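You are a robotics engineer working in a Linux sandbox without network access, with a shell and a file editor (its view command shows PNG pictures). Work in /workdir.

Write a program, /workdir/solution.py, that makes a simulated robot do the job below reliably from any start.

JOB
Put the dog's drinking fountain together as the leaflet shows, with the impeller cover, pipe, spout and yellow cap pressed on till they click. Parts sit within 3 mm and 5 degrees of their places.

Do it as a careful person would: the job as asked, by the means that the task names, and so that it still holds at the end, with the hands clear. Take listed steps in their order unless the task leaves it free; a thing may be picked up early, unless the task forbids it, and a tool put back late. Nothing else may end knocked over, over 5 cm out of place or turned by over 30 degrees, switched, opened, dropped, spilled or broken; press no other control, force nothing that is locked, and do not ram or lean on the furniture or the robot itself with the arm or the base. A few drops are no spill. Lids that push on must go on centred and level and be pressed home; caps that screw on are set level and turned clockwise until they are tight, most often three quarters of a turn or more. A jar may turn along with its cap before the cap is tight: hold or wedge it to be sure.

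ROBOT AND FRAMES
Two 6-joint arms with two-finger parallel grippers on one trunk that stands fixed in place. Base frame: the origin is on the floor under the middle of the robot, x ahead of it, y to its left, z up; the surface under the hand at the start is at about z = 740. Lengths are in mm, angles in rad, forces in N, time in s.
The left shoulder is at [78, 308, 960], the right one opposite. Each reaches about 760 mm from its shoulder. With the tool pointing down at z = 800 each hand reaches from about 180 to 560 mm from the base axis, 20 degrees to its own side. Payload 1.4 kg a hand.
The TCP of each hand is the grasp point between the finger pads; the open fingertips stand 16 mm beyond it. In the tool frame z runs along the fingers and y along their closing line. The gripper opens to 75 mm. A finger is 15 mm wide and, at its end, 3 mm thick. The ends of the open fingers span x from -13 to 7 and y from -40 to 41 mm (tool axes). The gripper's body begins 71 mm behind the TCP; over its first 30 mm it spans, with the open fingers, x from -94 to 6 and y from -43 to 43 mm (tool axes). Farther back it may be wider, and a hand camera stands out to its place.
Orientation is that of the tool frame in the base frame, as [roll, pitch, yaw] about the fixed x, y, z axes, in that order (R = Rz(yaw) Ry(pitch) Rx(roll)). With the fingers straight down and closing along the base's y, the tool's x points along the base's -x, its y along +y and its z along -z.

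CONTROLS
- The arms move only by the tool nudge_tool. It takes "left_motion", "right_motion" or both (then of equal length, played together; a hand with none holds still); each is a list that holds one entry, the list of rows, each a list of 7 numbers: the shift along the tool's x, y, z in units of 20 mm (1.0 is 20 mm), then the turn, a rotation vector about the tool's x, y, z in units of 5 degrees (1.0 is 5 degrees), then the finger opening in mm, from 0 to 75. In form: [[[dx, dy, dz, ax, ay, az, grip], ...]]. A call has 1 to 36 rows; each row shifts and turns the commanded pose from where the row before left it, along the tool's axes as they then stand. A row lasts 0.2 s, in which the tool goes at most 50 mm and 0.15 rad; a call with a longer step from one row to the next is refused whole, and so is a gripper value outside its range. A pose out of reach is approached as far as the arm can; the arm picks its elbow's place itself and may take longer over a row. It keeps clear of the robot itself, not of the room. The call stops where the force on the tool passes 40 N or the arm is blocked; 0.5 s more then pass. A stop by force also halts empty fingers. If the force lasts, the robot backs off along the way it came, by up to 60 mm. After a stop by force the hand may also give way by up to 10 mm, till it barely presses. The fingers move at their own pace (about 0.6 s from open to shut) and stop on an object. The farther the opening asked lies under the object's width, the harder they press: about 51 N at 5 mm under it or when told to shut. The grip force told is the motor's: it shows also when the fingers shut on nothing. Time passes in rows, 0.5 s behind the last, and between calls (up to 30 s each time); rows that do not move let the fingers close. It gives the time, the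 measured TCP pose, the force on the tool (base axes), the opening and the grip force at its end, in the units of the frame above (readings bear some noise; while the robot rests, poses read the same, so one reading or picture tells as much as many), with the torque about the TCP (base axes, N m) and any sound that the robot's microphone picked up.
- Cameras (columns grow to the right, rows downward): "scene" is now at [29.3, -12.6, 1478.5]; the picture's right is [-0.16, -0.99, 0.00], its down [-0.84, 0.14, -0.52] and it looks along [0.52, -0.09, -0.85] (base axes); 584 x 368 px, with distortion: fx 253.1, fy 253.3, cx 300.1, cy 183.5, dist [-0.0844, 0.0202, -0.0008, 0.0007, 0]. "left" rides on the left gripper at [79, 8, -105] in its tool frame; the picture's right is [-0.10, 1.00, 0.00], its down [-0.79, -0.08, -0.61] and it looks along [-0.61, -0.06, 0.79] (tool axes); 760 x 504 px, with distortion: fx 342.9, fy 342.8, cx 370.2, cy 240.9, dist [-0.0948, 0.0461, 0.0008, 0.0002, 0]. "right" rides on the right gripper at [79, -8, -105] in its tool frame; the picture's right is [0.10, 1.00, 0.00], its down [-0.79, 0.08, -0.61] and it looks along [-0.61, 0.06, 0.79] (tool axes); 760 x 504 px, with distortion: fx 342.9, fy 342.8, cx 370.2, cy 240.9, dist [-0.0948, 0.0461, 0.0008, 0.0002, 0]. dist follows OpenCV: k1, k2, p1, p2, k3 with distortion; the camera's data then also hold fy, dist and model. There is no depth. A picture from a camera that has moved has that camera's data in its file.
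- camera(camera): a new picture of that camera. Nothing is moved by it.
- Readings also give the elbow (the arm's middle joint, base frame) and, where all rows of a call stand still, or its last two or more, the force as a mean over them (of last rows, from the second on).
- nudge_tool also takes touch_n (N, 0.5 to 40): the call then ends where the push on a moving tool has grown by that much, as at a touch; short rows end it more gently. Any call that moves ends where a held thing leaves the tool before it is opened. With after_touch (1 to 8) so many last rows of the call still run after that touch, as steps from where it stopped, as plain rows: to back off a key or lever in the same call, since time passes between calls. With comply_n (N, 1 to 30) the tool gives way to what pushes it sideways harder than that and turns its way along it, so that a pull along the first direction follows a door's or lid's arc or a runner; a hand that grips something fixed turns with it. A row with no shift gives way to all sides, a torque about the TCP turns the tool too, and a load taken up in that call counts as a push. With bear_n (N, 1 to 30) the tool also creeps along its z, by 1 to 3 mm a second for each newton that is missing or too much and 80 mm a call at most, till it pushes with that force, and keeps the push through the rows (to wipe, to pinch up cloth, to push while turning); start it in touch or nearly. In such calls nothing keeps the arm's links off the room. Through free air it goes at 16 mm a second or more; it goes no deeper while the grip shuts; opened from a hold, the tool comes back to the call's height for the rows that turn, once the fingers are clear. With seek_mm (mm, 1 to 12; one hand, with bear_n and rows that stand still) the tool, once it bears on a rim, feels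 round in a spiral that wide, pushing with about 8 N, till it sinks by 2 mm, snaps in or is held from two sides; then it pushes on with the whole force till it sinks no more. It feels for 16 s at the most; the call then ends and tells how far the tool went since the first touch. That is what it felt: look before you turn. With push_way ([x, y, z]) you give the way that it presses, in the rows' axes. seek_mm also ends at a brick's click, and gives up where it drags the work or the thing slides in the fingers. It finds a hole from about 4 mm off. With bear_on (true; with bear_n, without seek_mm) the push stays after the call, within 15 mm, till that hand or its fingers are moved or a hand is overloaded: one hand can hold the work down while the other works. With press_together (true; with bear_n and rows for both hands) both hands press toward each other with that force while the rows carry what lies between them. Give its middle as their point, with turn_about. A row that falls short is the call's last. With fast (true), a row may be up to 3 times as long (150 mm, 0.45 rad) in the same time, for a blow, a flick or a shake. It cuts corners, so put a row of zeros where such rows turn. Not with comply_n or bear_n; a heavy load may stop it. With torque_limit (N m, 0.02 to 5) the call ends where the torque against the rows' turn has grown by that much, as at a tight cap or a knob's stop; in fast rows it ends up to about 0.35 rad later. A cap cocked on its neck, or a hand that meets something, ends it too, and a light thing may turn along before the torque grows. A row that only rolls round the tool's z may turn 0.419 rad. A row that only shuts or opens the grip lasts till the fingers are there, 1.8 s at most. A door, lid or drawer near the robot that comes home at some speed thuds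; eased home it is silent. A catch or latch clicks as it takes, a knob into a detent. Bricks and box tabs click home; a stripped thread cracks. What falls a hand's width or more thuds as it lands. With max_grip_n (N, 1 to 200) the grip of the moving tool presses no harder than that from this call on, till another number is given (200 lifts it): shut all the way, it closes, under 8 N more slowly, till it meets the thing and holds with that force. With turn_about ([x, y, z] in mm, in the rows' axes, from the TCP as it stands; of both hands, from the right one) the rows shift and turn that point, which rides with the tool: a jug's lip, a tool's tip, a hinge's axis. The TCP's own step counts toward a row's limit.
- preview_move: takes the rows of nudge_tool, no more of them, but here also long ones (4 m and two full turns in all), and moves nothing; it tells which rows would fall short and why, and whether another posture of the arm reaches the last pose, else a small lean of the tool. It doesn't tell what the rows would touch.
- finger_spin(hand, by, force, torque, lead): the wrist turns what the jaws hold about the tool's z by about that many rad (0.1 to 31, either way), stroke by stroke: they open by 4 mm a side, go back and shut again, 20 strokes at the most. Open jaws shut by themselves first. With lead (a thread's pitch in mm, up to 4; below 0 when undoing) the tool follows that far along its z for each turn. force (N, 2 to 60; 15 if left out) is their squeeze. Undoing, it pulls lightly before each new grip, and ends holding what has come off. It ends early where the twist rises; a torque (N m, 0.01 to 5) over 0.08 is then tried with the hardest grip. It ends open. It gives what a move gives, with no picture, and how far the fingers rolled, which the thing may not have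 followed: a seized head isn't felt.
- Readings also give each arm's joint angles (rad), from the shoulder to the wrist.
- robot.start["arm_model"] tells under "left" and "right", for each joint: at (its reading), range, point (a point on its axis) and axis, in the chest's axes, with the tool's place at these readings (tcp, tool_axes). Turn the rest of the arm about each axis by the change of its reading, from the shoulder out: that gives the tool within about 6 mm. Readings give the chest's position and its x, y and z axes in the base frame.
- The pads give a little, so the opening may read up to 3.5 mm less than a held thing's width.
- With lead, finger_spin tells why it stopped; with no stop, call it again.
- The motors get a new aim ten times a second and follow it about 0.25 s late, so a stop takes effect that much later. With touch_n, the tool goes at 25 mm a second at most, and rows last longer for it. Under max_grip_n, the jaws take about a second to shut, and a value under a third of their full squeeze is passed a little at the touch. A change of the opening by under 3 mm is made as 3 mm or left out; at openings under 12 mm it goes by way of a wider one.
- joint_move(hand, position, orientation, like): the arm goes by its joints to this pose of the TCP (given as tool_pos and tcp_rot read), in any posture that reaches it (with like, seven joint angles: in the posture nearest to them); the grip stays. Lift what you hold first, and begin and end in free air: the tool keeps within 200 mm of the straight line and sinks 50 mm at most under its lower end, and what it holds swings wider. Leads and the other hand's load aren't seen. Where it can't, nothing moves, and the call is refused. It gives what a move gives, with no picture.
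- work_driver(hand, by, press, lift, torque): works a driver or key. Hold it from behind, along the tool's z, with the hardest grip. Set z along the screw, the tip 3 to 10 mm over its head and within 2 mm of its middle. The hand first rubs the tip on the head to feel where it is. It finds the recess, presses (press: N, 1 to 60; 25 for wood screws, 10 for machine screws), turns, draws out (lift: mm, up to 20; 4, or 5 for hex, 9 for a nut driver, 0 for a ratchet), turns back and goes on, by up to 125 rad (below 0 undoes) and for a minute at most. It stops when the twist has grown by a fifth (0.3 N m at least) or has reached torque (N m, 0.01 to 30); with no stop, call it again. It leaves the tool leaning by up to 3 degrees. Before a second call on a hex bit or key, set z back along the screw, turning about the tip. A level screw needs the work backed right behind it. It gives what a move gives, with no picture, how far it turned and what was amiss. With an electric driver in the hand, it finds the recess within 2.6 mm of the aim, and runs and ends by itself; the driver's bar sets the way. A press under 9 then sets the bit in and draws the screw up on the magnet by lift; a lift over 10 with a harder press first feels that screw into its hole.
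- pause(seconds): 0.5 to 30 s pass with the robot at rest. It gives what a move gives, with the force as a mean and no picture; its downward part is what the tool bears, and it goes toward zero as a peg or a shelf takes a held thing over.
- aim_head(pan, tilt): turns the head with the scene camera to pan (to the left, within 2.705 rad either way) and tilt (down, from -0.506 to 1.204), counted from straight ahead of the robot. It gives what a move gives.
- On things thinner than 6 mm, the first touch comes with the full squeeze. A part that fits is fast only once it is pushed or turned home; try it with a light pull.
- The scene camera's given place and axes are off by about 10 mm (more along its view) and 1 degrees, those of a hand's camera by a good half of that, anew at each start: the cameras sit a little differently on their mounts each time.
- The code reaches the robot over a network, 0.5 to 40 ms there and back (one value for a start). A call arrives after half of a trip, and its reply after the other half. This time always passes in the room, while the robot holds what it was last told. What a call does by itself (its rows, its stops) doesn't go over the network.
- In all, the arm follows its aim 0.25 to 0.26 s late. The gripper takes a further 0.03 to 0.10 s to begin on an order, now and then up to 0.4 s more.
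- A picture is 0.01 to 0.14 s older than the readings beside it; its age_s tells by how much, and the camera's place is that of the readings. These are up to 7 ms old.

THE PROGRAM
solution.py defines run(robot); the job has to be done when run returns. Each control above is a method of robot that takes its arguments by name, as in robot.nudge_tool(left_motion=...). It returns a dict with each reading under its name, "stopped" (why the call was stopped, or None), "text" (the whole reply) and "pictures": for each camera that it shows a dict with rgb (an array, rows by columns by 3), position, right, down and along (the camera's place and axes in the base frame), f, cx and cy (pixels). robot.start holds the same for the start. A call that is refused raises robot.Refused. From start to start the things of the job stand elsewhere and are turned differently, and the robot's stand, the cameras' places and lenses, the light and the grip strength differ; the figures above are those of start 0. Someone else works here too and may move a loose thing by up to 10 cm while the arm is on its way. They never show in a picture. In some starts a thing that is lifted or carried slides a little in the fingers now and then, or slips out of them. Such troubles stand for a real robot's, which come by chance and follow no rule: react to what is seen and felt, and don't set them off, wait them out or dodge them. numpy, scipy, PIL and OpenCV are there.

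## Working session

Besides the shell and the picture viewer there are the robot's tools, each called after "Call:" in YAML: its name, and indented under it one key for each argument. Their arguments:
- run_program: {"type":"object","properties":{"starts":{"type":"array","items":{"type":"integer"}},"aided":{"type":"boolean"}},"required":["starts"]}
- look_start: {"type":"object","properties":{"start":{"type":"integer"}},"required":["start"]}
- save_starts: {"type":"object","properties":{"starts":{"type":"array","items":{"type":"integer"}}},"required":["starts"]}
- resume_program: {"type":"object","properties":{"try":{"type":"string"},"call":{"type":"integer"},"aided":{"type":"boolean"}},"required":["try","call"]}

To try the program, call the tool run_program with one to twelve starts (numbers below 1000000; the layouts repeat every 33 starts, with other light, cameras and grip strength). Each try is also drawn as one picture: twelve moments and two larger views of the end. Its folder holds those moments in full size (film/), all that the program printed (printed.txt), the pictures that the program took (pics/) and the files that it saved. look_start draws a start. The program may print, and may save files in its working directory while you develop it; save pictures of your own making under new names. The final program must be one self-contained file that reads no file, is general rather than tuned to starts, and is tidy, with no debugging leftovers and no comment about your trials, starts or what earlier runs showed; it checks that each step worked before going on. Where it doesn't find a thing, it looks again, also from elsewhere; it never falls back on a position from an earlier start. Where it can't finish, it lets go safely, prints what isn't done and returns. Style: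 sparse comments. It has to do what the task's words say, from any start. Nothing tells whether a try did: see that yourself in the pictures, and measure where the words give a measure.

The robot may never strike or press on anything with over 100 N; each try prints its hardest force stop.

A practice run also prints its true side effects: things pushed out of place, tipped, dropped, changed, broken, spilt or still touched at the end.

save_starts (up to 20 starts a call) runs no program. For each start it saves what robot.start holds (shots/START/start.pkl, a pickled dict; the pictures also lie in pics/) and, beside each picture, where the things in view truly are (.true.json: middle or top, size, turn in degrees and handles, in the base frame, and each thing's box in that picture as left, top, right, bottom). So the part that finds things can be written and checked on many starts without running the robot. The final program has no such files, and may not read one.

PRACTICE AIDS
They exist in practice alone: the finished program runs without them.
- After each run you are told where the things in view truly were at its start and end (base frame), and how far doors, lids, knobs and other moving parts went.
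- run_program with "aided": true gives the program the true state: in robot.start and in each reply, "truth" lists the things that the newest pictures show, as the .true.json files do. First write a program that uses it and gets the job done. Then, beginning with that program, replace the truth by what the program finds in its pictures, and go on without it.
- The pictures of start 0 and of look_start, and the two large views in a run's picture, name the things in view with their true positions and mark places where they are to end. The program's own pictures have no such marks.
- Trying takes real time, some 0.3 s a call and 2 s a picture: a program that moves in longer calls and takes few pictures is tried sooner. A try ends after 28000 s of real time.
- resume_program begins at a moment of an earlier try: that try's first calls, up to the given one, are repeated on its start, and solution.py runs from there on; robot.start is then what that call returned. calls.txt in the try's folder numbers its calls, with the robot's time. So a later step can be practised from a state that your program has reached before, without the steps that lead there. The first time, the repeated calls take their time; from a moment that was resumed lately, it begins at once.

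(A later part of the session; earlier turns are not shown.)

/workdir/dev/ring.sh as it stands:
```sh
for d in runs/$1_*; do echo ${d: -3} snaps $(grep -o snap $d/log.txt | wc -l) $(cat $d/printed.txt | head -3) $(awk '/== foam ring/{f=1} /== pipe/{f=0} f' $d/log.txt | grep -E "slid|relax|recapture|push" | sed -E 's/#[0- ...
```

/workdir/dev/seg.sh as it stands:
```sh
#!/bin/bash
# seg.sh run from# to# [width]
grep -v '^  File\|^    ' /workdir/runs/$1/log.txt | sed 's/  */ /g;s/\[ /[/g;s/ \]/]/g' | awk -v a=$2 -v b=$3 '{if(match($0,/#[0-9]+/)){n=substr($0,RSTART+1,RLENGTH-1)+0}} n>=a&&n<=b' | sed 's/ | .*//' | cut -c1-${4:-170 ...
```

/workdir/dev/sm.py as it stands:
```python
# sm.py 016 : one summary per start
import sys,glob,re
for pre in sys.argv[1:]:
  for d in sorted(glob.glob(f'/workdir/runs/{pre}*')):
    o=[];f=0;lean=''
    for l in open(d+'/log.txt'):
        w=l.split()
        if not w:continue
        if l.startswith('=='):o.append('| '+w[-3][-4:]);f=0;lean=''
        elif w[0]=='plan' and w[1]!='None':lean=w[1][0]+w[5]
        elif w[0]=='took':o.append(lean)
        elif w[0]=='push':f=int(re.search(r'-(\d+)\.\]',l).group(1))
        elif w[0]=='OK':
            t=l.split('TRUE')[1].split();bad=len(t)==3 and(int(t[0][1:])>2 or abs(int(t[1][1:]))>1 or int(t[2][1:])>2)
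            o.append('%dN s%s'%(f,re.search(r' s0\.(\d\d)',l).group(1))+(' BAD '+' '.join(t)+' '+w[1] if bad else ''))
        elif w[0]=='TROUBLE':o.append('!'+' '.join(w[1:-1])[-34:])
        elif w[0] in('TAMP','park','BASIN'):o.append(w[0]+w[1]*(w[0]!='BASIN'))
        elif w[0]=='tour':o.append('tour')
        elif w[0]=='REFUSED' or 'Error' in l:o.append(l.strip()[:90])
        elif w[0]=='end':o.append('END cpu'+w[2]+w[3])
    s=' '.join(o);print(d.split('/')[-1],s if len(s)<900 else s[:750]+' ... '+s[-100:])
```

Call:
run_program:
  starts: [198,199,200,201,202,203,204,205,207,209,210,211]
  aided: true

```text
start 198: the program ran to its end; ended at 383 s after 388 calls; force stops 0; side effects: none; picture: runs/025_start198/film.png
truly, at the start (base frame, mm): fountain basin middle [507.0, -131.0, 786.0], turned 164.0 degrees; pump motor middle [379.0, 74.0, 763.0], turned 5.0 degrees; pump impeller middle [376.0, 177.0, 763.0], turned 167.0 degrees; foam ring middle [433.0, -373.0, 761.0], turned -26.0 degrees; filter plate middle [579.0, 255.0, 761.0], turned -89.0 degrees; carbon filter middle [365.0, 269.0, 755.0], turned -129.0 degrees; carbon filter middle [440.0, 157.0, 758.0], turned -91.0 degrees; drinking dish middle [525.0, -552.0, 762.0], turned -17.0 degrees; impeller cover middle [530.0, 45.0, 764.0], turned -91.0 degrees; riser pipe middle [595.0, 44.0, 788.0], turned -91.0 degrees; dome spout middle [587.0, -329.0, 763.0], turned -91.0 degrees; spout cap middle [554.0, -402.0, 757.0], turned 168.0 degrees; drying board middle [497.0, 156.0, 744.0], turned -91.0 degrees; drying board middle [491.0, -433.0, 744.0], turned -91.0 degrees
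truly, at the end (base frame, mm): fountain basin middle [507.0, -132.0, 786.0], turned 164.0 degrees; filter plate middle [507.0, -132.0, 818.0], turned -135.0 degrees; drinking dish middle [507.0, -131.0, 839.0], turned 50.0 degrees; riser pipe middle [507.0, -132.0, 830.0], turned -104.0 degrees; dome spout middle [507.0, -132.0, 870.0], turned -58.0 degrees; spout cap middle [507.0, -132.0, 884.0], turned -161.0 degrees; drying board middle [491.0, -433.0, 744.0], turned -91.0 degrees; drying board middle [497.0, 156.0, 744.0], turned -91.0 degrees

start 199: the program ran to its end; ended at 419 s after 402 calls; force stops 0; side effects: none; picture: runs/025_start199/film.png
truly, at the start (base frame, mm): fountain basin middle [516.0, -87.0, 786.0], turned 70.0 degrees; pump motor middle [361.0, 129.0, 763.0], turned -172.0 degrees; pump impeller middle [410.0, 109.0, 763.0], turned -91.0 degrees; foam ring middle [401.0, -284.0, 761.0], turned 149.0 degrees; filter plate middle [551.0, 298.0, 761.0], turned -67.0 degrees; carbon filter middle [378.0, 301.0, 758.0], turned -92.0 degrees; carbon filter middle [375.0, 211.0, 758.0], turned -92.0 degrees; drinking dish middle [577.0, -459.0, 760.0], turned -96.0 degrees; impeller cover middle [521.0, 98.0, 764.0], turned -178.0 degrees; riser pipe middle [571.0, 95.0, 788.0], turned -92.0 degrees; dome spout middle [612.0, -291.0, 761.0], turned 68.0 degrees; spout cap middle [365.0, -383.0, 757.0], turned -60.0 degrees; drying board middle [480.0, -375.0, 744.0], turned -89.0 degrees; drying board middle [475.0, 208.0, 744.0], turned -92.0 degrees
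truly, at the end (base frame, mm): fountain basin middle [517.0, -87.0, 786.0], turned 70.0 degrees; filter plate middle [518.0, -87.0, 818.0], turned -97.0 degrees; carbon filter middle [524.0, -34.0, 819.0], turned -127.0 degrees; drinking dish middle [517.0, -87.0, 839.0], turned -47.0 degrees; riser pipe middle [517.0, -87.0, 830.0], turned -107.0 degrees; dome spout middle [517.0, -87.0, 870.0], turned 86.0 degrees; spout cap middle [517.0, -87.0, 884.0], turned -11.0 degrees; drying board middle [480.0, -375.0, 744.0], turned -89.0 degrees; drying board middle [475.0, 208.0, 744.0], turned -92.0 degrees

start 200: the program ran to its end; ended at 438 s after 398 calls; force stops 0; side effects: none; picture: runs/025_start200/film.png
truly, at the start (base frame, mm): fountain basin middle [405.0, -82.0, 786.0], turned 23.0 degrees; pump motor middle [329.0, 115.0, 763.0], turned 140.0 degrees; pump impeller middle [460.0, 105.0, 763.0], turned 9.0 degrees; foam ring middle [337.0, -290.0, 759.0], turned 82.0 degrees; filter plate middle [539.0, 301.0, 761.0], turned -25.0 degrees; carbon filter middle [356.0, 301.0, 758.0], turned -5.0 degrees; carbon filter middle [373.0, 190.0, 758.0], turned -123.0 degrees; drinking dish middle [509.0, -502.0, 762.0], turned 31.0 degrees; impeller cover middle [549.0, 139.0, 764.0], turned 66.0 degrees; riser pipe middle [539.0, 90.0, 788.0], turned -90.0 degrees; dome spout middle [493.0, -304.0, 763.0], turned 114.0 degrees; spout cap middle [347.0, -405.0, 757.0], turned -114.0 degrees; drying board middle [439.0, 200.0, 744.0], turned -90.0 degrees; drying board middle [469.0, -408.0, 744.0], turned -92.0 degrees
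truly, at the end (base frame, mm): fountain basin middle [405.0, -83.0, 786.0], turned 24.0 degrees; filter plate middle [404.0, -83.0, 818.0], turned -68.0 degrees; carbon filter middle [385.0, -35.0, 819.0], turned -75.0 degrees; drinking dish middle [405.0, -83.0, 839.0], turned 109.0 degrees; riser pipe middle [405.0, -83.0, 830.0], turned -111.0 degrees; dome spout middle [405.0, -83.0, 870.0], turned 149.0 degrees; spout cap middle [405.0, -83.0, 884.0], turned -41.0 degrees; drying board middle [469.0, -408.0, 744.0], turned -92.0 degrees; drying board middle [439.0, 200.0, 744.0], turned -90.0 degrees

start 201: the program ran to its end; ended at 373 s after 346 calls; force stops 0; side effects: none; picture: runs/025_start201/film.png
truly, at the start (base frame, mm): fountain basin middle [479.0, -80.0, 786.0], turned 102.0 degrees; pump motor middle [376.0, 112.0, 760.0], turned 144.0 degrees; pump impeller middle [489.0, 115.0, 763.0], turned -84.0 degrees; foam ring middle [366.0, -430.0, 761.0], turned -83.0 degrees; filter plate middle [570.0, 312.0, 761.0], turned 32.0 degrees; carbon filter middle [364.0, 339.0, 758.0], turned 142.0 degrees; carbon filter middle [390.0, 245.0, 758.0], turned -48.0 degrees; drinking dish middle [572.0, -474.0, 761.0], turned 46.0 degrees; impeller cover middle [532.0, 134.0, 764.0], turned -166.0 degrees; riser pipe middle [613.0, 129.0, 788.0], turned -84.0 degrees; spout cap middle [461.0, -303.0, 757.0], turned -122.0 degrees; drying board middle [501.0, 227.0, 744.0], turned -84.0 degrees; drying board middle [475.0, -402.0, 744.0], turned -86.0 degrees
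truly, at the end (base frame, mm): fountain basin middle [479.0, -80.0, 786.0], turned 102.0 degrees; filter plate middle [480.0, -80.0, 818.0], turned -4.0 degrees; carbon filter middle [428.0, -75.0, 819.0], turned 110.0 degrees; carbon filter middle [532.0, -83.0, 819.0], turned -64.0 degrees; drinking dish middle [479.0, -79.0, 839.0], turned 90.0 degrees; riser pipe middle [479.0, -79.0, 830.0], turned -116.0 degrees; dome spout middle [479.0, -79.0, 870.0], turned -36.0 degrees; spout cap middle [479.0, -79.0, 884.0], turned -97.0 degrees; drying board middle [475.0, -402.0, 744.0], turned -86.0 degrees; drying board middle [501.0, 227.0, 744.0], turned -84.0 degrees

start 202: the program ran to its end; ended at 362 s after 373 calls; force stops 0; side effects: none; picture: runs/025_start202/film.png
truly, at the start (base frame, mm): fountain basin middle [486.0, 33.0, 786.0], turned -176.0 degrees; pump motor middle [323.0, 217.0, 763.0], turned 109.0 degrees; pump impeller middle [404.0, 224.0, 763.0], turned 63.0 degrees; foam ring middle [339.0, -200.0, 761.0], turned 141.0 degrees; filter plate middle [528.0, 409.0, 761.0], turned -151.0 degrees; carbon filter middle [344.0, 440.0, 758.0], turned 79.0 degrees; carbon filter middle [312.0, 346.0, 755.0], turned -177.0 degrees; drinking dish middle [393.0, -405.0, 762.0], turned 172.0 degrees; impeller cover middle [499.0, 230.0, 764.0], turned -141.0 degrees; riser pipe middle [544.0, 202.0, 788.0], turned -92.0 degrees; dome spout middle [533.0, -229.0, 763.0], turned -96.0 degrees; spout cap middle [511.0, -136.0, 748.0], turned -77.0 degrees; drying board middle [447.0, 315.0, 744.0], turned -92.0 degrees; drying board middle [428.0, -323.0, 744.0], turned -96.0 degrees
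truly, at the end (base frame, mm): fountain basin middle [486.0, 33.0, 786.0], turned -176.0 degrees; filter plate middle [487.0, 33.0, 818.0], turned 176.0 degrees; carbon filter middle [539.0, 29.0, 819.0], turned 18.0 degrees; carbon filter middle [434.0, 36.0, 819.0], turned 98.0 degrees; drinking dish middle [487.0, 33.0, 839.0], turned -137.0 degrees; riser pipe middle [487.0, 33.0, 830.0], turned -112.0 degrees; dome spout middle [487.0, 33.0, 870.0], turned -70.0 degrees; spout cap middle [487.0, 33.0, 884.0], turned -60.0 degrees; drying board middle [428.0, -323.0, 744.0], turned -96.0 degrees; drying board middle [447.0, 315.0, 744.0], turned -92.0 degrees

start 203: the program ran to its end; ended at 428 s after 390 calls; force stops 0; side effects: none; picture: runs/025_start203/film.png
truly, at the start (base frame, mm): fountain basin middle [502.0, -106.0, 786.0], turned -88.0 degrees; pump motor middle [338.0, 63.0, 760.0], turned 27.0 degrees; pump impeller middle [401.0, 123.0, 763.0], turned -98.0 degrees; foam ring middle [342.0, -250.0, 759.0], turned 74.0 degrees; filter plate middle [516.0, 294.0, 761.0], turned -151.0 degrees; carbon filter middle [343.0, 334.0, 758.0], turned 74.0 degrees; carbon filter middle [321.0, 151.0, 756.0], turned -139.0 degrees; drinking dish middle [524.0, -487.0, 760.0], turned -159.0 degrees; impeller cover middle [499.0, 100.0, 764.0], turned 73.0 degrees; riser pipe middle [551.0, 91.0, 788.0], turned -92.0 degrees; dome spout middle [522.0, -292.0, 763.0], turned -92.0 degrees; spout cap middle [313.0, -416.0, 757.0], turned -40.0 degrees; drying board middle [456.0, 205.0, 744.0], turned -92.0 degrees; drying board middle [424.0, -395.0, 744.0], turned -92.0 degrees
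truly, at the end (base frame, mm): fountain basin middle [502.0, -106.0, 786.0], turned -88.0 degrees; carbon filter middle [554.0, -115.0, 819.0], turned -23.0 degrees; drinking dish middle [502.0, -106.0, 839.0], turned -107.0 degrees; dome spout middle [502.0, -107.0, 870.0], turned 120.0 degrees; spout cap middle [502.0, -107.0, 884.0], turned -94.0 degrees; drying board middle [424.0, -395.0, 744.0], turned -92.0 degrees; drying board middle [456.0, 205.0, 744.0], turned -92.0 degrees

start 204: the program ran to its end; ended at 462 s after 454 calls; force stops 0; side effects: none; picture: runs/025_start204/film.png
truly, at the start (base frame, mm): fountain basin middle [487.0, -74.0, 786.0], turned 173.0 degrees; pump motor middle [370.0, 84.0, 760.0], turned -151.0 degrees; pump impeller middle [501.0, 80.0, 763.0], turned 117.0 degrees; foam ring middle [417.0, -234.0, 760.0], turned 177.0 degrees; filter plate middle [543.0, 238.0, 761.0], turned -93.0 degrees; carbon filter middle [418.0, 319.0, 758.0], turned 173.0 degrees; carbon filter middle [403.0, 237.0, 758.0], turned 9.0 degrees; drinking dish middle [593.0, -455.0, 760.0], turned -72.0 degrees; impeller cover middle [554.0, 78.0, 764.0], turned 10.0 degrees; riser pipe middle [604.0, 84.0, 788.0], turned -93.0 degrees; dome spout middle [403.0, -372.0, 763.0], turned 34.0 degrees; spout cap middle [532.0, -308.0, 757.0], turned 126.0 degrees; drying board middle [511.0, 200.0, 744.0], turned -93.0 degrees; drying board middle [504.0, -367.0, 744.0], turned -85.0 degrees
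truly, at the end (base frame, mm): fountain basin middle [487.0, -74.0, 786.0], turned 173.0 degrees; filter plate middle [488.0, -74.0, 818.0], turned -135.0 degrees; carbon filter middle [525.0, -37.0, 819.0], turned 138.0 degrees; carbon filter middle [452.0, -111.0, 819.0], turned -18.0 degrees; drinking dish middle [487.0, -74.0, 839.0], turned -30.0 degrees; riser pipe middle [487.0, -74.0, 830.0], turned 140.0 degrees; dome spout middle [487.0, -74.0, 870.0], turned 72.0 degrees; spout cap middle [487.0, -74.0, 884.0], turned 152.0 degrees; drying board middle [504.0, -367.0, 744.0], turned -85.0 degrees; drying board middle [511.0, 200.0, 744.0], turned -93.0 degrees

start 205: the program ran to its end; ended at 462 s after 466 calls; force stops 0; side effects: none; picture: runs/025_start205/film.png
truly, at the start (base frame, mm): fountain basin middle [440.0, -65.0, 786.0], turned -91.0 degrees; pump motor middle [319.0, 142.0, 763.0], turned 0.0 degrees; pump impeller middle [353.0, 90.0, 763.0], turned 76.0 degrees; foam ring middle [370.0, -228.0, 760.0], turned -151.0 degrees; filter plate middle [502.0, 255.0, 761.0], turned -170.0 degrees; carbon filter middle [299.0, 328.0, 757.0], turned -143.0 degrees; carbon filter middle [336.0, 245.0, 758.0], turned -96.0 degrees; drinking dish middle [506.0, -421.0, 761.0], turned 94.0 degrees; impeller cover middle [410.0, 76.0, 764.0], turned -91.0 degrees; riser pipe middle [475.0, 74.0, 788.0], turned -91.0 degrees; dome spout middle [521.0, -261.0, 761.0], turned -119.0 degrees; spout cap middle [280.0, -333.0, 757.0], turned 83.0 degrees; drying board middle [378.0, 187.0, 744.0], turned -91.0 degrees; drying board middle [389.0, -370.0, 744.0], turned -90.0 degrees; leaflet middle [679.0, -85.0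, 873.0], turned -90.0 degrees
truly, at the end (base frame, mm): fountain basin middle [440.0, -65.0, 786.0], turned -91.0 degrees; filter plate middle [440.0, -65.0, 827.0], turned -17.0 degrees; carbon filter middle [299.0, 328.0, 757.0], turned -143.0 degrees; carbon filter middle [336.0, 245.0, 758.0], turned -96.0 degrees; drinking dish middle [506.0, -421.0, 761.0], turned 94.0 degrees; dome spout middle [521.0, -261.0, 761.0], turned -119.0 degrees; spout cap middle [280.0, -333.0, 757.0], turned 83.0 degrees; drying board middle [389.0, -370.0, 744.0], turned -90.0 degrees; drying board middle [378.0, 187.0, 744.0], turned -91.0 degrees
Stopped (filter plate: it does not go home). Not put on: filter plate, carbon filter, carbon filter, dish, spout, yellow cap

start 207: the program ran to its end; ended at 506 s after 417 calls; force stops 0; side effects: none; picture: runs/025_start207/film.png
truly, at the start (base frame, mm): fountain basin middle [404.0, -129.0, 786.0], turned 169.0 degrees; pump motor middle [321.0, 32.0, 759.0], turned 23.0 degrees; pump impeller middle [324.0, 371.0, 750.0], turned -49.0 degrees; foam ring middle [364.0, -479.0, 761.0], turned -128.0 degrees; filter plate middle [472.0, 292.0, 761.0], turned -2.0 degrees; carbon filter middle [330.0, 217.0, 758.0], turned -12.0 degrees; carbon filter middle [344.0, 155.0, 758.0], turned -83.0 degrees; drinking dish middle [551.0, -552.0, 760.0], turned 133.0 degrees; impeller cover middle [491.0, 62.0, 764.0], turned -83.0 degrees; riser pipe middle [555.0, 70.0, 788.0], turned -83.0 degrees; dome spout middle [406.0, -353.0, 763.0], turned -129.0 degrees; spout cap middle [487.0, -378.0, 757.0], turned 60.0 degrees; drying board middle [443.0, 167.0, 744.0], turned -83.0 degrees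; drying board middle [450.0, -465.0, 744.0], turned -93.0 degrees
truly, at the end (base frame, mm): fountain basin middle [404.0, -129.0, 786.0], turned 169.0 degrees; filter plate middle [404.0, -129.0, 818.0], turned -51.0 degrees; carbon filter middle [372.0, -88.0, 820.0], turned -40.0 degrees; carbon filter middle [437.0, -169.0, 819.0], turned -104.0 degrees; drinking dish middle [404.0, -129.0, 839.0], turned -168.0 degrees; riser pipe middle [404.0, -129.0, 830.0], turned -116.0 degrees; dome spout middle [404.0, -129.0, 870.0], turned -116.0 degrees; spout cap middle [404.0, -129.0, 884.0], turned 122.0 degrees; drying board middle [450.0, -465.0, 744.0], turned -93.0 degrees; drying board middle [443.0, 167.0, 744.0], turned -83.0 degrees

start 209: the program ran to its end; ended at 420 s after 407 calls; force stops 0; side effects: none; picture: runs/025_start209/film.png
truly, at the start (base frame, mm): fountain basin middle [464.0, -137.0, 786.0], turned -90.0 degrees; pump motor middle [292.0, 65.0, 763.0], turned -118.0 degrees; pump impeller middle [312.0, 168.0, 763.0], turned -159.0 degrees; foam ring middle [259.0, -384.0, 759.0], turned -33.0 degrees; filter plate middle [441.0, 255.0, 761.0], turned 102.0 degrees; carbon filter middle [360.0, 101.0, 758.0], turned 83.0 degrees; carbon filter middle [285.0, 265.0, 758.0], turned -75.0 degrees; drinking dish middle [419.0, -459.0, 762.0], turned -90.0 degrees; impeller cover middle [450.0, 59.0, 764.0], turned 1.0 degrees; riser pipe middle [490.0, 59.0, 788.0], turned -84.0 degrees; dome spout middle [514.0, -308.0, 763.0], turned 158.0 degrees; spout cap middle [360.0, -307.0, 757.0], turned -180.0 degrees; drying board middle [379.0, 158.0, 744.0], turned -84.0 degrees; drying board middle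 [393.0, -423.0, 744.0], turned -90.0 degrees; leaflet middle [685.0, -163.0, 873.0], turned -91.0 degrees
truly, at the end (base frame, mm): fountain basin middle [464.0, -137.0, 786.0], turned -90.0 degrees; filter plate middle [463.0, -136.0, 818.0], turned 65.0 degrees; drinking dish middle [464.0, -136.0, 839.0], turned -95.0 degrees; riser pipe middle [464.0, -136.0, 830.0], turned -101.0 degrees; dome spout middle [464.0, -136.0, 870.0], turned -105.0 degrees; spout cap middle [464.0, -136.0, 884.0], turned 149.0 degrees; drying board middle [393.0, -423.0, 744.0], turned -90.0 degrees; drying board middle [379.0, 158.0, 744.0], turned -84.0 degrees

start 210: the program ran to its end; ended at 417 s after 363 calls; force stops 0; side effects: none; picture: runs/025_start210/film.png
truly, at the start (base frame, mm): fountain basin middle [468.0, -39.0, 786.0], turned -87.0 degrees; pump motor middle [375.0, 147.0, 763.0], turned -90.0 degrees; pump impeller middle [329.0, 200.0, 763.0], turned -178.0 degrees; foam ring middle [402.0, -208.0, 761.0], turned -90.0 degrees; filter plate middle [512.0, 291.0, 761.0], turned 10.0 degrees; carbon filter middle [317.0, 375.0, 758.0], turned 161.0 degrees; carbon filter middle [309.0, 306.0, 758.0], turned 103.0 degrees; drinking dish middle [491.0, -407.0, 762.0], turned 170.0 degrees; impeller cover middle [484.0, 114.0, 760.0], turned -172.0 degrees; riser pipe middle [537.0, 156.0, 788.0], turned -88.0 degrees; dome spout middle [539.0, -220.0, 763.0], turned -85.0 degrees; spout cap middle [484.0, -231.0, 757.0], turned -166.0 degrees; drying board middle [434.0, 263.0, 744.0], turned -88.0 degrees; drying board middle [454.0, -334.0, 744.0], turned -85.0 degrees
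truly, at the end (base frame, mm): fountain basin middle [470.0, -41.0, 786.0], turned -87.0 degrees; filter plate middle [471.0, -41.0, 818.0], turned -31.0 degrees; carbon filter middle [427.0, -15.0, 819.0], turned 97.0 degrees; carbon filter middle [516.0, -68.0, 819.0], turned 18.0 degrees; drinking dish middle [471.0, -41.0, 839.0], turned -146.0 degrees; riser pipe middle [471.0, -41.0, 830.0], turned -119.0 degrees; dome spout middle [471.0, -41.0, 870.0], turned -63.0 degrees; spout cap middle [471.0, -41.0, 884.0], turned -142.0 degrees; drying board middle [454.0, -334.0, 744.0], turned -85.0 degrees; drying board middle [434.0, 263.0, 744.0], turned -88.0 degrees

start 211: the program ran to its end; ended at 376 s after 360 calls; force stops 0; side effects: none; picture: runs/025_start211/film.png
truly, at the start (base frame, mm): fountain basin middle [491.0, -123.0, 786.0], turned -77.0 degrees; pump motor middle [383.0, 41.0, 763.0], turned 162.0 degrees; pump impeller middle [368.0, 101.0, 763.0], turned 124.0 degrees; foam ring middle [386.0, -322.0, 761.0], turned -104.0 degrees; filter plate middle [570.0, 235.0, 761.0], turned 169.0 degrees; carbon filter middle [364.0, 293.0, 756.0], turned 92.0 degrees; carbon filter middle [362.0, 169.0, 758.0], turned -29.0 degrees; drinking dish middle [435.0, -552.0, 762.0], turned 86.0 degrees; impeller cover middle [493.0, 35.0, 764.0], turned -92.0 degrees; riser pipe middle [558.0, 33.0, 788.0], turned -92.0 degrees; dome spout middle [567.0, -360.0, 763.0], turned -104.0 degrees; spout cap middle [448.0, -312.0, 757.0], turned 167.0 degrees; drying board middle [450.0, -440.0, 744.0], turned -104.0 degrees; drying board middle [462.0, 147.0, 744.0], turned -92.0 degrees; leaflet middle [734.0, -136.0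, 873.0], turned -90.0 degrees
truly, at the end (base frame, mm): fountain basin middle [491.0, -123.0, 786.0], turned -77.0 degrees; filter plate middle [491.0, -124.0, 818.0], turned 132.0 degrees; carbon filter middle [456.0, -86.0, 819.0], turned -8.0 degrees; carbon filter middle [526.0, -163.0, 819.0], turned -41.0 degrees; drinking dish middle [491.0, -124.0, 839.0], turned 140.0 degrees; riser pipe middle [490.0, -123.0, 830.0], turned -103.0 degrees; dome spout middle [490.0, -123.0, 870.0], turned -75.0 degrees; spout cap middle [490.0, -123.0, 884.0], turned -170.0 degrees; drying board middle [450.0, -440.0, 744.0], turned -104.0 degrees; drying board middle [462.0, 147.0, 744.0], turned -92.0 degrees
```

```bash
cd /workdir && python3 dev/sm.py 025 | sed -E 's/ s[0-9]+//g; s/ (7|12|17|0)N//g' | cut -c1-400; bash dev/ring.sh 025 | sed -E 's/slid.*relax[^r]*//' | tr '\n' ';'; echo; grep -n "^==\| OK " runs/025_start205/log.txt | sed 's/  */ /g' | cut -c1-160
```

```text
025_start198 tour | otor r14 | ller r28 | over r28 | ring r7 | pipe l42 ! pose is now the measured one #190 | late l49 | lter r28 | lter r35 | dish r21 | pout r14 | cap r14 TAMP#373 END cpu79#388
025_start199 tour | otor r14 !d pose is now the measured one #32 r14 | ller r21 | over l35 | ring r14 | pipe l35 | late l42 | lter l28 | lter r35 | dish r21 | pout r42 TAMP#344 | cap r14 TAMP#387 END cpu82#402
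025_start200 tour | otor l14 | ller l14 !it is out of reach #72 park#102 r7 | over l14 | ring r0 | pipe l14 | late l21 | lter l7 | lter r28 | dish r7 | pout r0 | cap r0 END cpu85#398
025_start201 tour | otor r14 | ller l28 | over l21 | ring r7 | pipe l28 | late l28 | lter l35 | lter l21 | dish r28 | pout r0 | cap r14 END cpu77#346
025_start202 tour | otor l14 | ller l14 | over l7 TAMP#108 | ring r21 | pipe l14 | late l21 | lter l21 | lter l7 | dish r28 | pout r28 | cap r28 END cpu78#373
025_start203 tour | otor r14 | ller r21 | over l35 TAMP#109 | ring r14 | pipe l35 | late l42 | lter l0 park#224 r21 | lter r7 | dish r14 | pout r0 | cap r0 TAMP#375 END cpu77#390
025_start204 tour | otor r14 | ller !the hand does not get to it #61 l35 | over l28 | ring r28 | pipe l35 ! pose is now the measured one #229 park#243 r0 | late l35 | lter l28 | lter l28 | dish r28 | pout r14 | cap r14 END cpu87#454
025_start205 tour | otor r14 | ller r7 park#59 r14 | over r14 TAMP#121 | ring r28 | pipe l21 | late l21 TAMP#274 r7 TAMP#316 r14 TAMP#362 r21 TAMP#403 r0 TAMP#452 !er plate: it does not go home #465 END cpu83#466
025_start207 tour | otor r14 | ller l56 park#61 !it has moved #75 !it is not where it was #79 tour l49 park#106 l21 | over l21 | ring r0 | pipe l28 | late l28 | lter r21 | lter l14 | dish r28 ! pose is now the measured one #322 r35 | pout r0 | cap r0 END cpu110#417
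025_start209 tour | otor r14 | ller r21 | over r21 | ring !it is out of reach #119 !it is out of reach #130 r20 park#147 r7 | pipe r28 | late l35 | lter r14 | lter r35 | dish r0 | pout r0 | cap r0 END cpu78#407
025_start210 tour tour | otor l14 | ller l21 | over l42 | ring r7 | pipe l21 | late l21 | lter l0 park#213 r14 | lter l7 | dish r14 | pout r14 | cap r14 END cpu170#363
025_start211 tour | otor r14 | ller r14 | over l35 TAMP#101 | ring r7 | pipe l35 | late l42 | lter r28 | lter l28 | dish r14 | pout r14 | cap r14 END cpu72#360
198 snaps 4 recapture t0.2 t0;199 snaps 4 recapture t0.1 t0;200 snaps 4 recapture t0.2 t0;201 snaps 4 recapture t0.2 t0;202 snaps 4 recapture t0.2 t0;203 snaps 4 recapture t0.0 t0;204 snaps 4 recapture t0.0 t0;205 snaps 2 Stopped (filter plate: it does not go home). Not put on: filter plate, carbon filter, carbon filter, dish, spout, yellow cap recapture t0.1 t0;207 snaps 4 recapture t0.2 t0;209 snaps 4 ;210 snaps 4 recapture t0.2 t0;211 snaps 4 recapture t0.0 t0;
3:== motor #21 t21
24: OK #50 t80 motor [438.7 -67.3 763.7] t1.5 s0.39 true[ 1.3 1.3 -1.7] t1 [-0.8 -2. 1.7] 43/58 TRUE r1 z0 t1
25:== impeller #50 t80
61: OK #95 t121 impeller [440.1 -67.1 773.6] t1.0 s0.55 true[-0.1 1.1 -0.6] t0 [ 0.6 -0.6 0.7] 67/32 TRUE r1 z0 t0
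62:== impeller cover #95 t121
93: OK #134 t159 cover [439.8 -68.1 787.8] t0.8 s0.63 true[0.2 2.1 0.2] t0 [-0.1 -0.4 -0.5] 70/62 TRUE r1 z0 t0
94:== foam ring #134 t159
113: OK #160 t184 ring [439. -67.6 784.5] t0.1 s0.76 true[-1. 1.6 -0.5] t0 [-1.2 0. 1. ] 83/86 TRUE r2 z0 t0
114:== pipe #160 t184
137: OK #189 t214 pipe [440.6 -70.6 830.9] t3.1 s0.75 true[-0.6 4.6 -0.9] t0 [ 1.8 -2.5 1.3] 76/94 TRUE r1 z0 t0
138:== filter plate #189 t214
```

```bash
cd /workdir && S() { echo "-- $1"; dev/seg.sh $1 $2 $3 165 | sed -E 's/; the commanded.*//' | grep -v "^ plan\|^ settle\|{'stopped"; }; S 025_start205 178 296
```

```text
-- 025_start205
 look #178 t204 w16.6 pipe [440.6 -69.7 847.7] t0.6 s0.73 true[1.4 1.7 -0.7] t0 seat[1.6 -0.3 18.2] relerr[1.7 -2. -1.2]
 look #180 t205 w16.6 pipe [439.1 -69.1 843.8] t0.2 s0.73 true[-0.1 3.1 -1.8] t1 seat[0. 0.3 14.3] relerr[0. -0.5 -2.3]
 slid #181 t206 F[-2.3 3.5 3.7] w16.6 off[0.9 -0.8 1.9] tilt0.3 miss [1. -0.5 3.4]
 push [-0. -0. -7.] #182 t208 F[-1.6 2.9 7.1] w16.6 off[0.2 -0.2 0.7] tilt0.5
 push [-0. -0. -12.] #183 t209 F[1.1 -1.2 12.2] w16.6 off[-0.7 -0.4 -0.9] tilt0.6
 #184 {'heard': 'snap'}
 push [-0. -0. -17.] #184 t210 F[0.7 0.5 18.1] w16.6 off[-1.7 -0.5 -3.1] tilt0.7
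 relax #185 t211 F[-2.3 1.6 0.2] w16.6 off[1.3 -0.5 2.] tilt0.6
 look #186 t211 w16.6 pipe [440.6 -70.6 831.1] t3.7 s0.68 true[0.4 3.6 -1.1] t1 seat[2.1 -2.7 1.5] relerr[0.2 0.6 -1.4]
 release #186 t211
 look #189 t214 w25.4 pipe [440.6 -70.6 830.9] t3.1 s0.75 true[-0.6 4.6 -0.9] t0 seat[1.8 -2.5 1.3] relerr[-0.8 0.7 -1.2]
 OK #189 t214 pipe [440.6 -70.6 830.9] t3.1 s0.75 true[-0.6 4.6 -0.9] t0 [1.8 -2.5 1.3] 76/94 TRUE r1 z0 t0
== filter plate #189 t214
 look #191 t217 w41.6 plate [505.7 253.9 760.8] t0.3 s0.78 true[-3.7 1.1 0.2] t0
 look #193 t220 w41.6 plate [505.5 254. 760.7] t0.3 s0.78 true[-3.5 1. 0.3] t0
 look #195 t221 w41.6 plate [505.5 254. 760.7] t0.3 s0.76 true[-3.5 1. 0.3] t0
 look #197 t222 w41.6 plate [505.5 253.9 760.7] t0.3 s0.75 true[-3.5 1.1 0.3] t0
 took #199 t224 w29.2
 look #201 t225 w29.2 plate [500.3 253.8 780.1] t1.4 s0.75 true[-3.3 1.2 -0.1] t1
 look #203 t228 w29.2 plate [433.8 41.8 908.1] t1.2 s0.76 true[-1.8 2.2 -1.1] t1
 look #205 t229 w29.2 plate [439.9 -68.7 908.6] t0.5 s0.76 true[-0.9 2.7 -2.6] t1 seat[0.2 0. 90.6] relerr[-1.3 -0.9 -2.6]
 look #207 t230 w29.2 plate [438.5 -66.1 889.8] t0.9 s0.76 true[-1.5 1.1 -3.8] t0 seat[-1.3 2.7 71.9] relerr[-1.9 -2.5 -3.9]
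 look #209 t231 w29.2 plate [439.4 -69.8 887.8] t0.3 s0.77 true[-0.4 2.8 -2.8] t1 seat[-0.3 -1.1 69.8] relerr[-0.7 -0.9 -2.8]
 look #211 t232 w29.2 plate [439. -68.7 882.4] t0.2 s0.77 true[-1. 0.7 -2.4] t0 seat[-0.7 -0.1 64.4] relerr[-1.4 -3. -2.4]
 slid #212 t234 F[1.2 -1.8 5.7] w29.2 off[1.8 -2.3 61.8] tilt1.2 miss [1.5 -1.8 11.7]
 look #213 t234 w29.2 plate [441.2 -70.5 879.6] t1.2 s0.77 true[-1.2 1.5 -1.6] t1 seat[1.6 -2.1 61.7] relerr[-1.5 -2.1 -1.7]
 look #215 t235 w29.2 plate [439. -67.7 894.3] t0.1 s0.76 true[-1. 1.7 -3.3] t0 seat[-0.7 1. 76.3] relerr[-1.4 -2. -3.3]
 look #217 t236 w29.2 plate [440.9 -70.4 889.3] t0.4 s0.77 true[-0.9 2.4 -2.3] t1 seat[1.3 -1.8 71.3] relerr[-1.3 -1.3 -2.3]
 look #219 t237 w29.2 plate [441.1 -70.4 889.3] t0.7 s0.76 true[-1.1 2.4 -2.3] t1 seat[1.5 -1.9 71.4] relerr[-1.5 -1.3 -2.4]
 look #221 t238 w29.2 plate [443.1 -74.9 888.7] t1.7 s0.76 true[-1.1 0.9 -1.7] t2 seat[3.6 -6.6 70.7] relerr[-1.5 -2.7 -1.7]
 look #223 t238 w29.2 plate [440.5 -70.7 888.4] t1.1 s0.76 true[-1.5 0.7 -2.4] t1 seat[0.9 -2.2 70.4] relerr[-1.9 -3. -2.4]
 slid #224 t240 F[-1.4 0.8 -0.3] w29.2 off[-2.6 0.6 46.8] tilt0.4 miss [-2.4 0.8 -3.2]
 look #225 t240 w29.2 plate [436.9 -67.8 865.3] t0.8 s0.77 true[0.1 1.8 -2.3] t1 seat[-3. 0.7 47.4] relerr[-0.2 -1.8 -2.4]
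 slid #226 t243 F[0.4 -0.7 10.3] w29.2 off[11. -20.3 37.5] tilt6.1 miss [9.6 -18. 38.3]
 push [-0. -0. -7.] #227 t244 F[-5.5 5. 13.9] w29.2 off[10.5 -19. 32.4] tilt5.7
 relax #228 t245 F[-2.1 3.1 2.2] w29.2 off[11.2 -20.2 37.3] tilt6.2
 look #229 t245 w29.2 plate [450. -85.8 855.2] t6.3 s0.35 true[1. 2.8 -2.2] t7 seat[9.3 -16.3 37.3] relerr[0.6 -0.8 -2.2]
 look #231 t247 w29.2 plate [433.4 -60.6 876.3] t3.8 s0.43 true[-0.4 1.6 -3.3] t4 seat[-6.9 8.6 58.3] relerr[-0.7 -2. -3.3]
 look #233 t248 w29.2 plate [435.6 -63.5 876.5] t2.3 s0.45 true[-0.6 1.5 -3.5] t2 seat[-4.5 5.4 58.6] relerr[-1. -2.1 -3.6]
 look #235 t249 w29.2 plate [437.9 -65.7 877.5] t1.0 s0.44 true[-0.9 1.7 -3.5] t1 seat[-2. 3.1 59.5] relerr[-1.2 -1.9 -3.5]
 look #237 t250 w29.2 plate [437.9 -66.8 881.4] t0.5 s0.61 true[-0.9 0.8 -3.4] t0 seat[-1.9 1.9 63.4] relerr[-1.2 -2.8 -3.4]
 look #239 t251 w29.2 plate [439.4 -67.7 881.6] t0.2 s0.62 true[-1.4 0.7 -2.6] t0 seat[-0.3 0.9 63.6] relerr[-1.8 -2.9 -2.6]
 slid #240 t252 F[-1.9 0.3 -0.6] w29.2 off[-0.4 0.2 50.6] tilt0.3 miss [-0.4 0.3 0.6]
 look #241 t252 w29.2 plate [439.6 -68.4 868.7] t0.3 s0.63 true[-0.6 0.4 -2.7] t0 seat[-0.1 0.2 50.7] relerr[-0.9 -3.2 -2.7]
 slid #242 t255 F[-2.4 0.5 6.6] w29.2 off[8.3 -11.9 24.9] tilt4.1 miss [7.4 -10.5 25.9]
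 push [-0. -0. -7.] #243 t256 F[-3.4 2. 10.2] w29.2 off[6.7 -12.4 23.4] tilt3.9
 relax #244 t258 F[-2.6 4.1 -1.7] w29.2 off[7.9 -14. 27.3] tilt4.4
 look #245 t258 w29.2 plate [447.4 -81.9 845.4] t5.0 s0.65 true[0.6 1.9 -3.4] t5 seat[8.2 -14.1 27.5] relerr[0.3 -1.8 -3.5]
 look #247 t259 w29.2 plate [437.3 -67.3 894.6] t0.3 s0.67 true[-1.3 1.3 -3.6] t0 seat[-2.5 1.4 76.7] relerr[-1.6 -2.4 -3.7]
 look #249 t260 w29.2 plate [439.7 -69.3 889.8] t0.5 s0.67 true[-0.7 1.3 -2.8] t0 seat[0. -0.8 71.8] relerr[-1.1 -2.3 -2.8]
 look #251 t261 w29.2 plate [441.4 -70.7 887.5] t0.7 s0.66 true[-1.4 1.7 -2.5] t1 seat[1.8 -2.2 69.5] relerr[-1.8 -1.9 -2.5]
 look #253 t262 w29.2 plate [444.3 -70.6 887.2] t1.4 s0.67 true[-0.3 2.6 -2.2] t2 seat[4.8 -2.2 69.2] relerr[-0.7 -1. -2.2]
 look #255 t263 w29.2 plate [442.9 -70.3 887.] t1.0 s0.67 true[-0.9 2.3 -2.] t1 seat[3.4 -1.8 69.] relerr[-1.2 -1.3 -2.]
 slid #256 t265 F[0.8 -1.2 3.3] w29.2 off[11.4 -6.9 67.1] tilt3.3 miss [10.2 -6.2 16.7]
 look #257 t265 w29.2 plate [450.9 -75.2 884.9] t3.5 s0.66 true[1.1 4.2 -0.9] t3 seat[11.8 -7. 66.9] relerr[0.7 0.6 -0.9]
 look #259 t266 w29.2 plate [439.4 -65.8 889.6] t1.0 s0.69 true[-1.4 2.8 -1.6] t1 seat[-0.4 3. 71.7] relerr[-1.8 -0.8 -1.7]
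 look #261 t267 w29.2 plate [438.1 -71.1 888.7] t0.5 s0.67 true[-0.1 3.1 -3.7] t1 seat[-1.7 -2.5 70.7] relerr[-0.4 -0.6 -3.7]
 look #263 t268 w29.2 plate [437.9 -68.8 882.] t0.5 s0.67 true[-0.9 2.8 -2.] t1 seat[-1.9 -0.3 64.] relerr[-1.2 -0.8 -2.]
 look #265 t269 w29.2 plate [439.4 -69. 883.6] t0.3 s0.66 true[-0.4 3. -2.6] t0 seat[-0.4 -0.4 65.6] relerr[-0.8 -0.6 -2.6]
 slid #266 t271 F[1. -0.6 0.1] w29.2 off[-0.8 0.8 48.7] tilt0.3 miss [-0.8 0.8 -1.3]
 look #267 t271 w29.2 plate [438.6 -67.4 866.4] t0.5 s0.67 true[-0.6 2.4 -2.4] t0 seat[-1.2 1.3 48.4] relerr[-1. -1.2 -2.4]
 slid #268 t273 F[-1.3 3.1 4.8] w29.2 off[1.9 -2.9 12.3] tilt1.0 miss [1.7 -2.5 13.7]
 push [-0. -0. -7.] #269 t275 F[-1.9 2.2 12.1] w29.2 off[1.2 -2.5 10.3] tilt1.2
 relax #270 t276 F[-1.8 2.2 -1.5] w29.2 off[1.6 -2.5 14.] tilt1.3
 look #271 t276 w29.2 plate [440.9 -70. 830.2] t7.8 s0.65 true[0.1 3. -0.2] t8 seat[0.1 -0.4 12.3] relerr[-0.3 -0.5 -0.2]
 release #271 t276
 look #274 t278 w38.0 plate [441.6 -68.9 829.2] t7.1 s0.68 true[0.4 2.9 -1.2] t7 seat[0.3 -0.4 11.3] relerr[0.1 -0.5 -1.2]
 TAMP #274 t278
 look #278 t288 w37.2 plate [442.3 -69.5 828.8] t7.2 s0.73 true[-0.3 3.5 -0.8] t7 seat[0.6 -0.8 10.9] relerr[-0.2 -0. -0.8]
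 look #280 t289 w37.2 plate [442. -67.8 828.9] t7.2 s0.72 true[0. 1.8 -0.9] t7 seat[0.6 -0.8 11.] relerr[-0.1 -0. -0.9]
 look #282 t290 w37.2 plate [442.1 -67.7 829.] t7.3 s0.73 true[-0.1 1.7 -1.] t7 seat[0.6 -0.8 11.1] relerr[-0.2 -0. -1.]
 slid #283 t292 F[1.2 2.2 6.1] miss [0.2 0.1 12.7]
 push [-0. -0. -7.] #284 t293 F[-3.7 -1.7 8.1]
 push [-0. -0. -12.] #285 t294 F[0.8 0.8 13.9]
 relax #286 t295 F[3.2 0.9 4.2]
 look #288 t296 w37.2 plate [441.7 -68.2 828.9] t7.0 s0.75 true[-0.7 2.2 -0.9] t7 seat[0.2 -0.9 11.] relerr[-0.7 0. -0.9]
 look #290 t298 w42.0 plate [441.7 -67.9 828.9] t7.0 s0.77 true[-0.7 1.9 -0.9] t7
 look #292 t299 w42.0 plate [441.6 -68.2 828.] t6.9 s0.78 true[-0.6 2.2 -0.] t7
 look #294 t301 w42.0 plate [441.6 -68.5 827.7] t6.8 s0.75 true[-0.6 2.5 0.3] t7
 took #295 t302 w29.2
```

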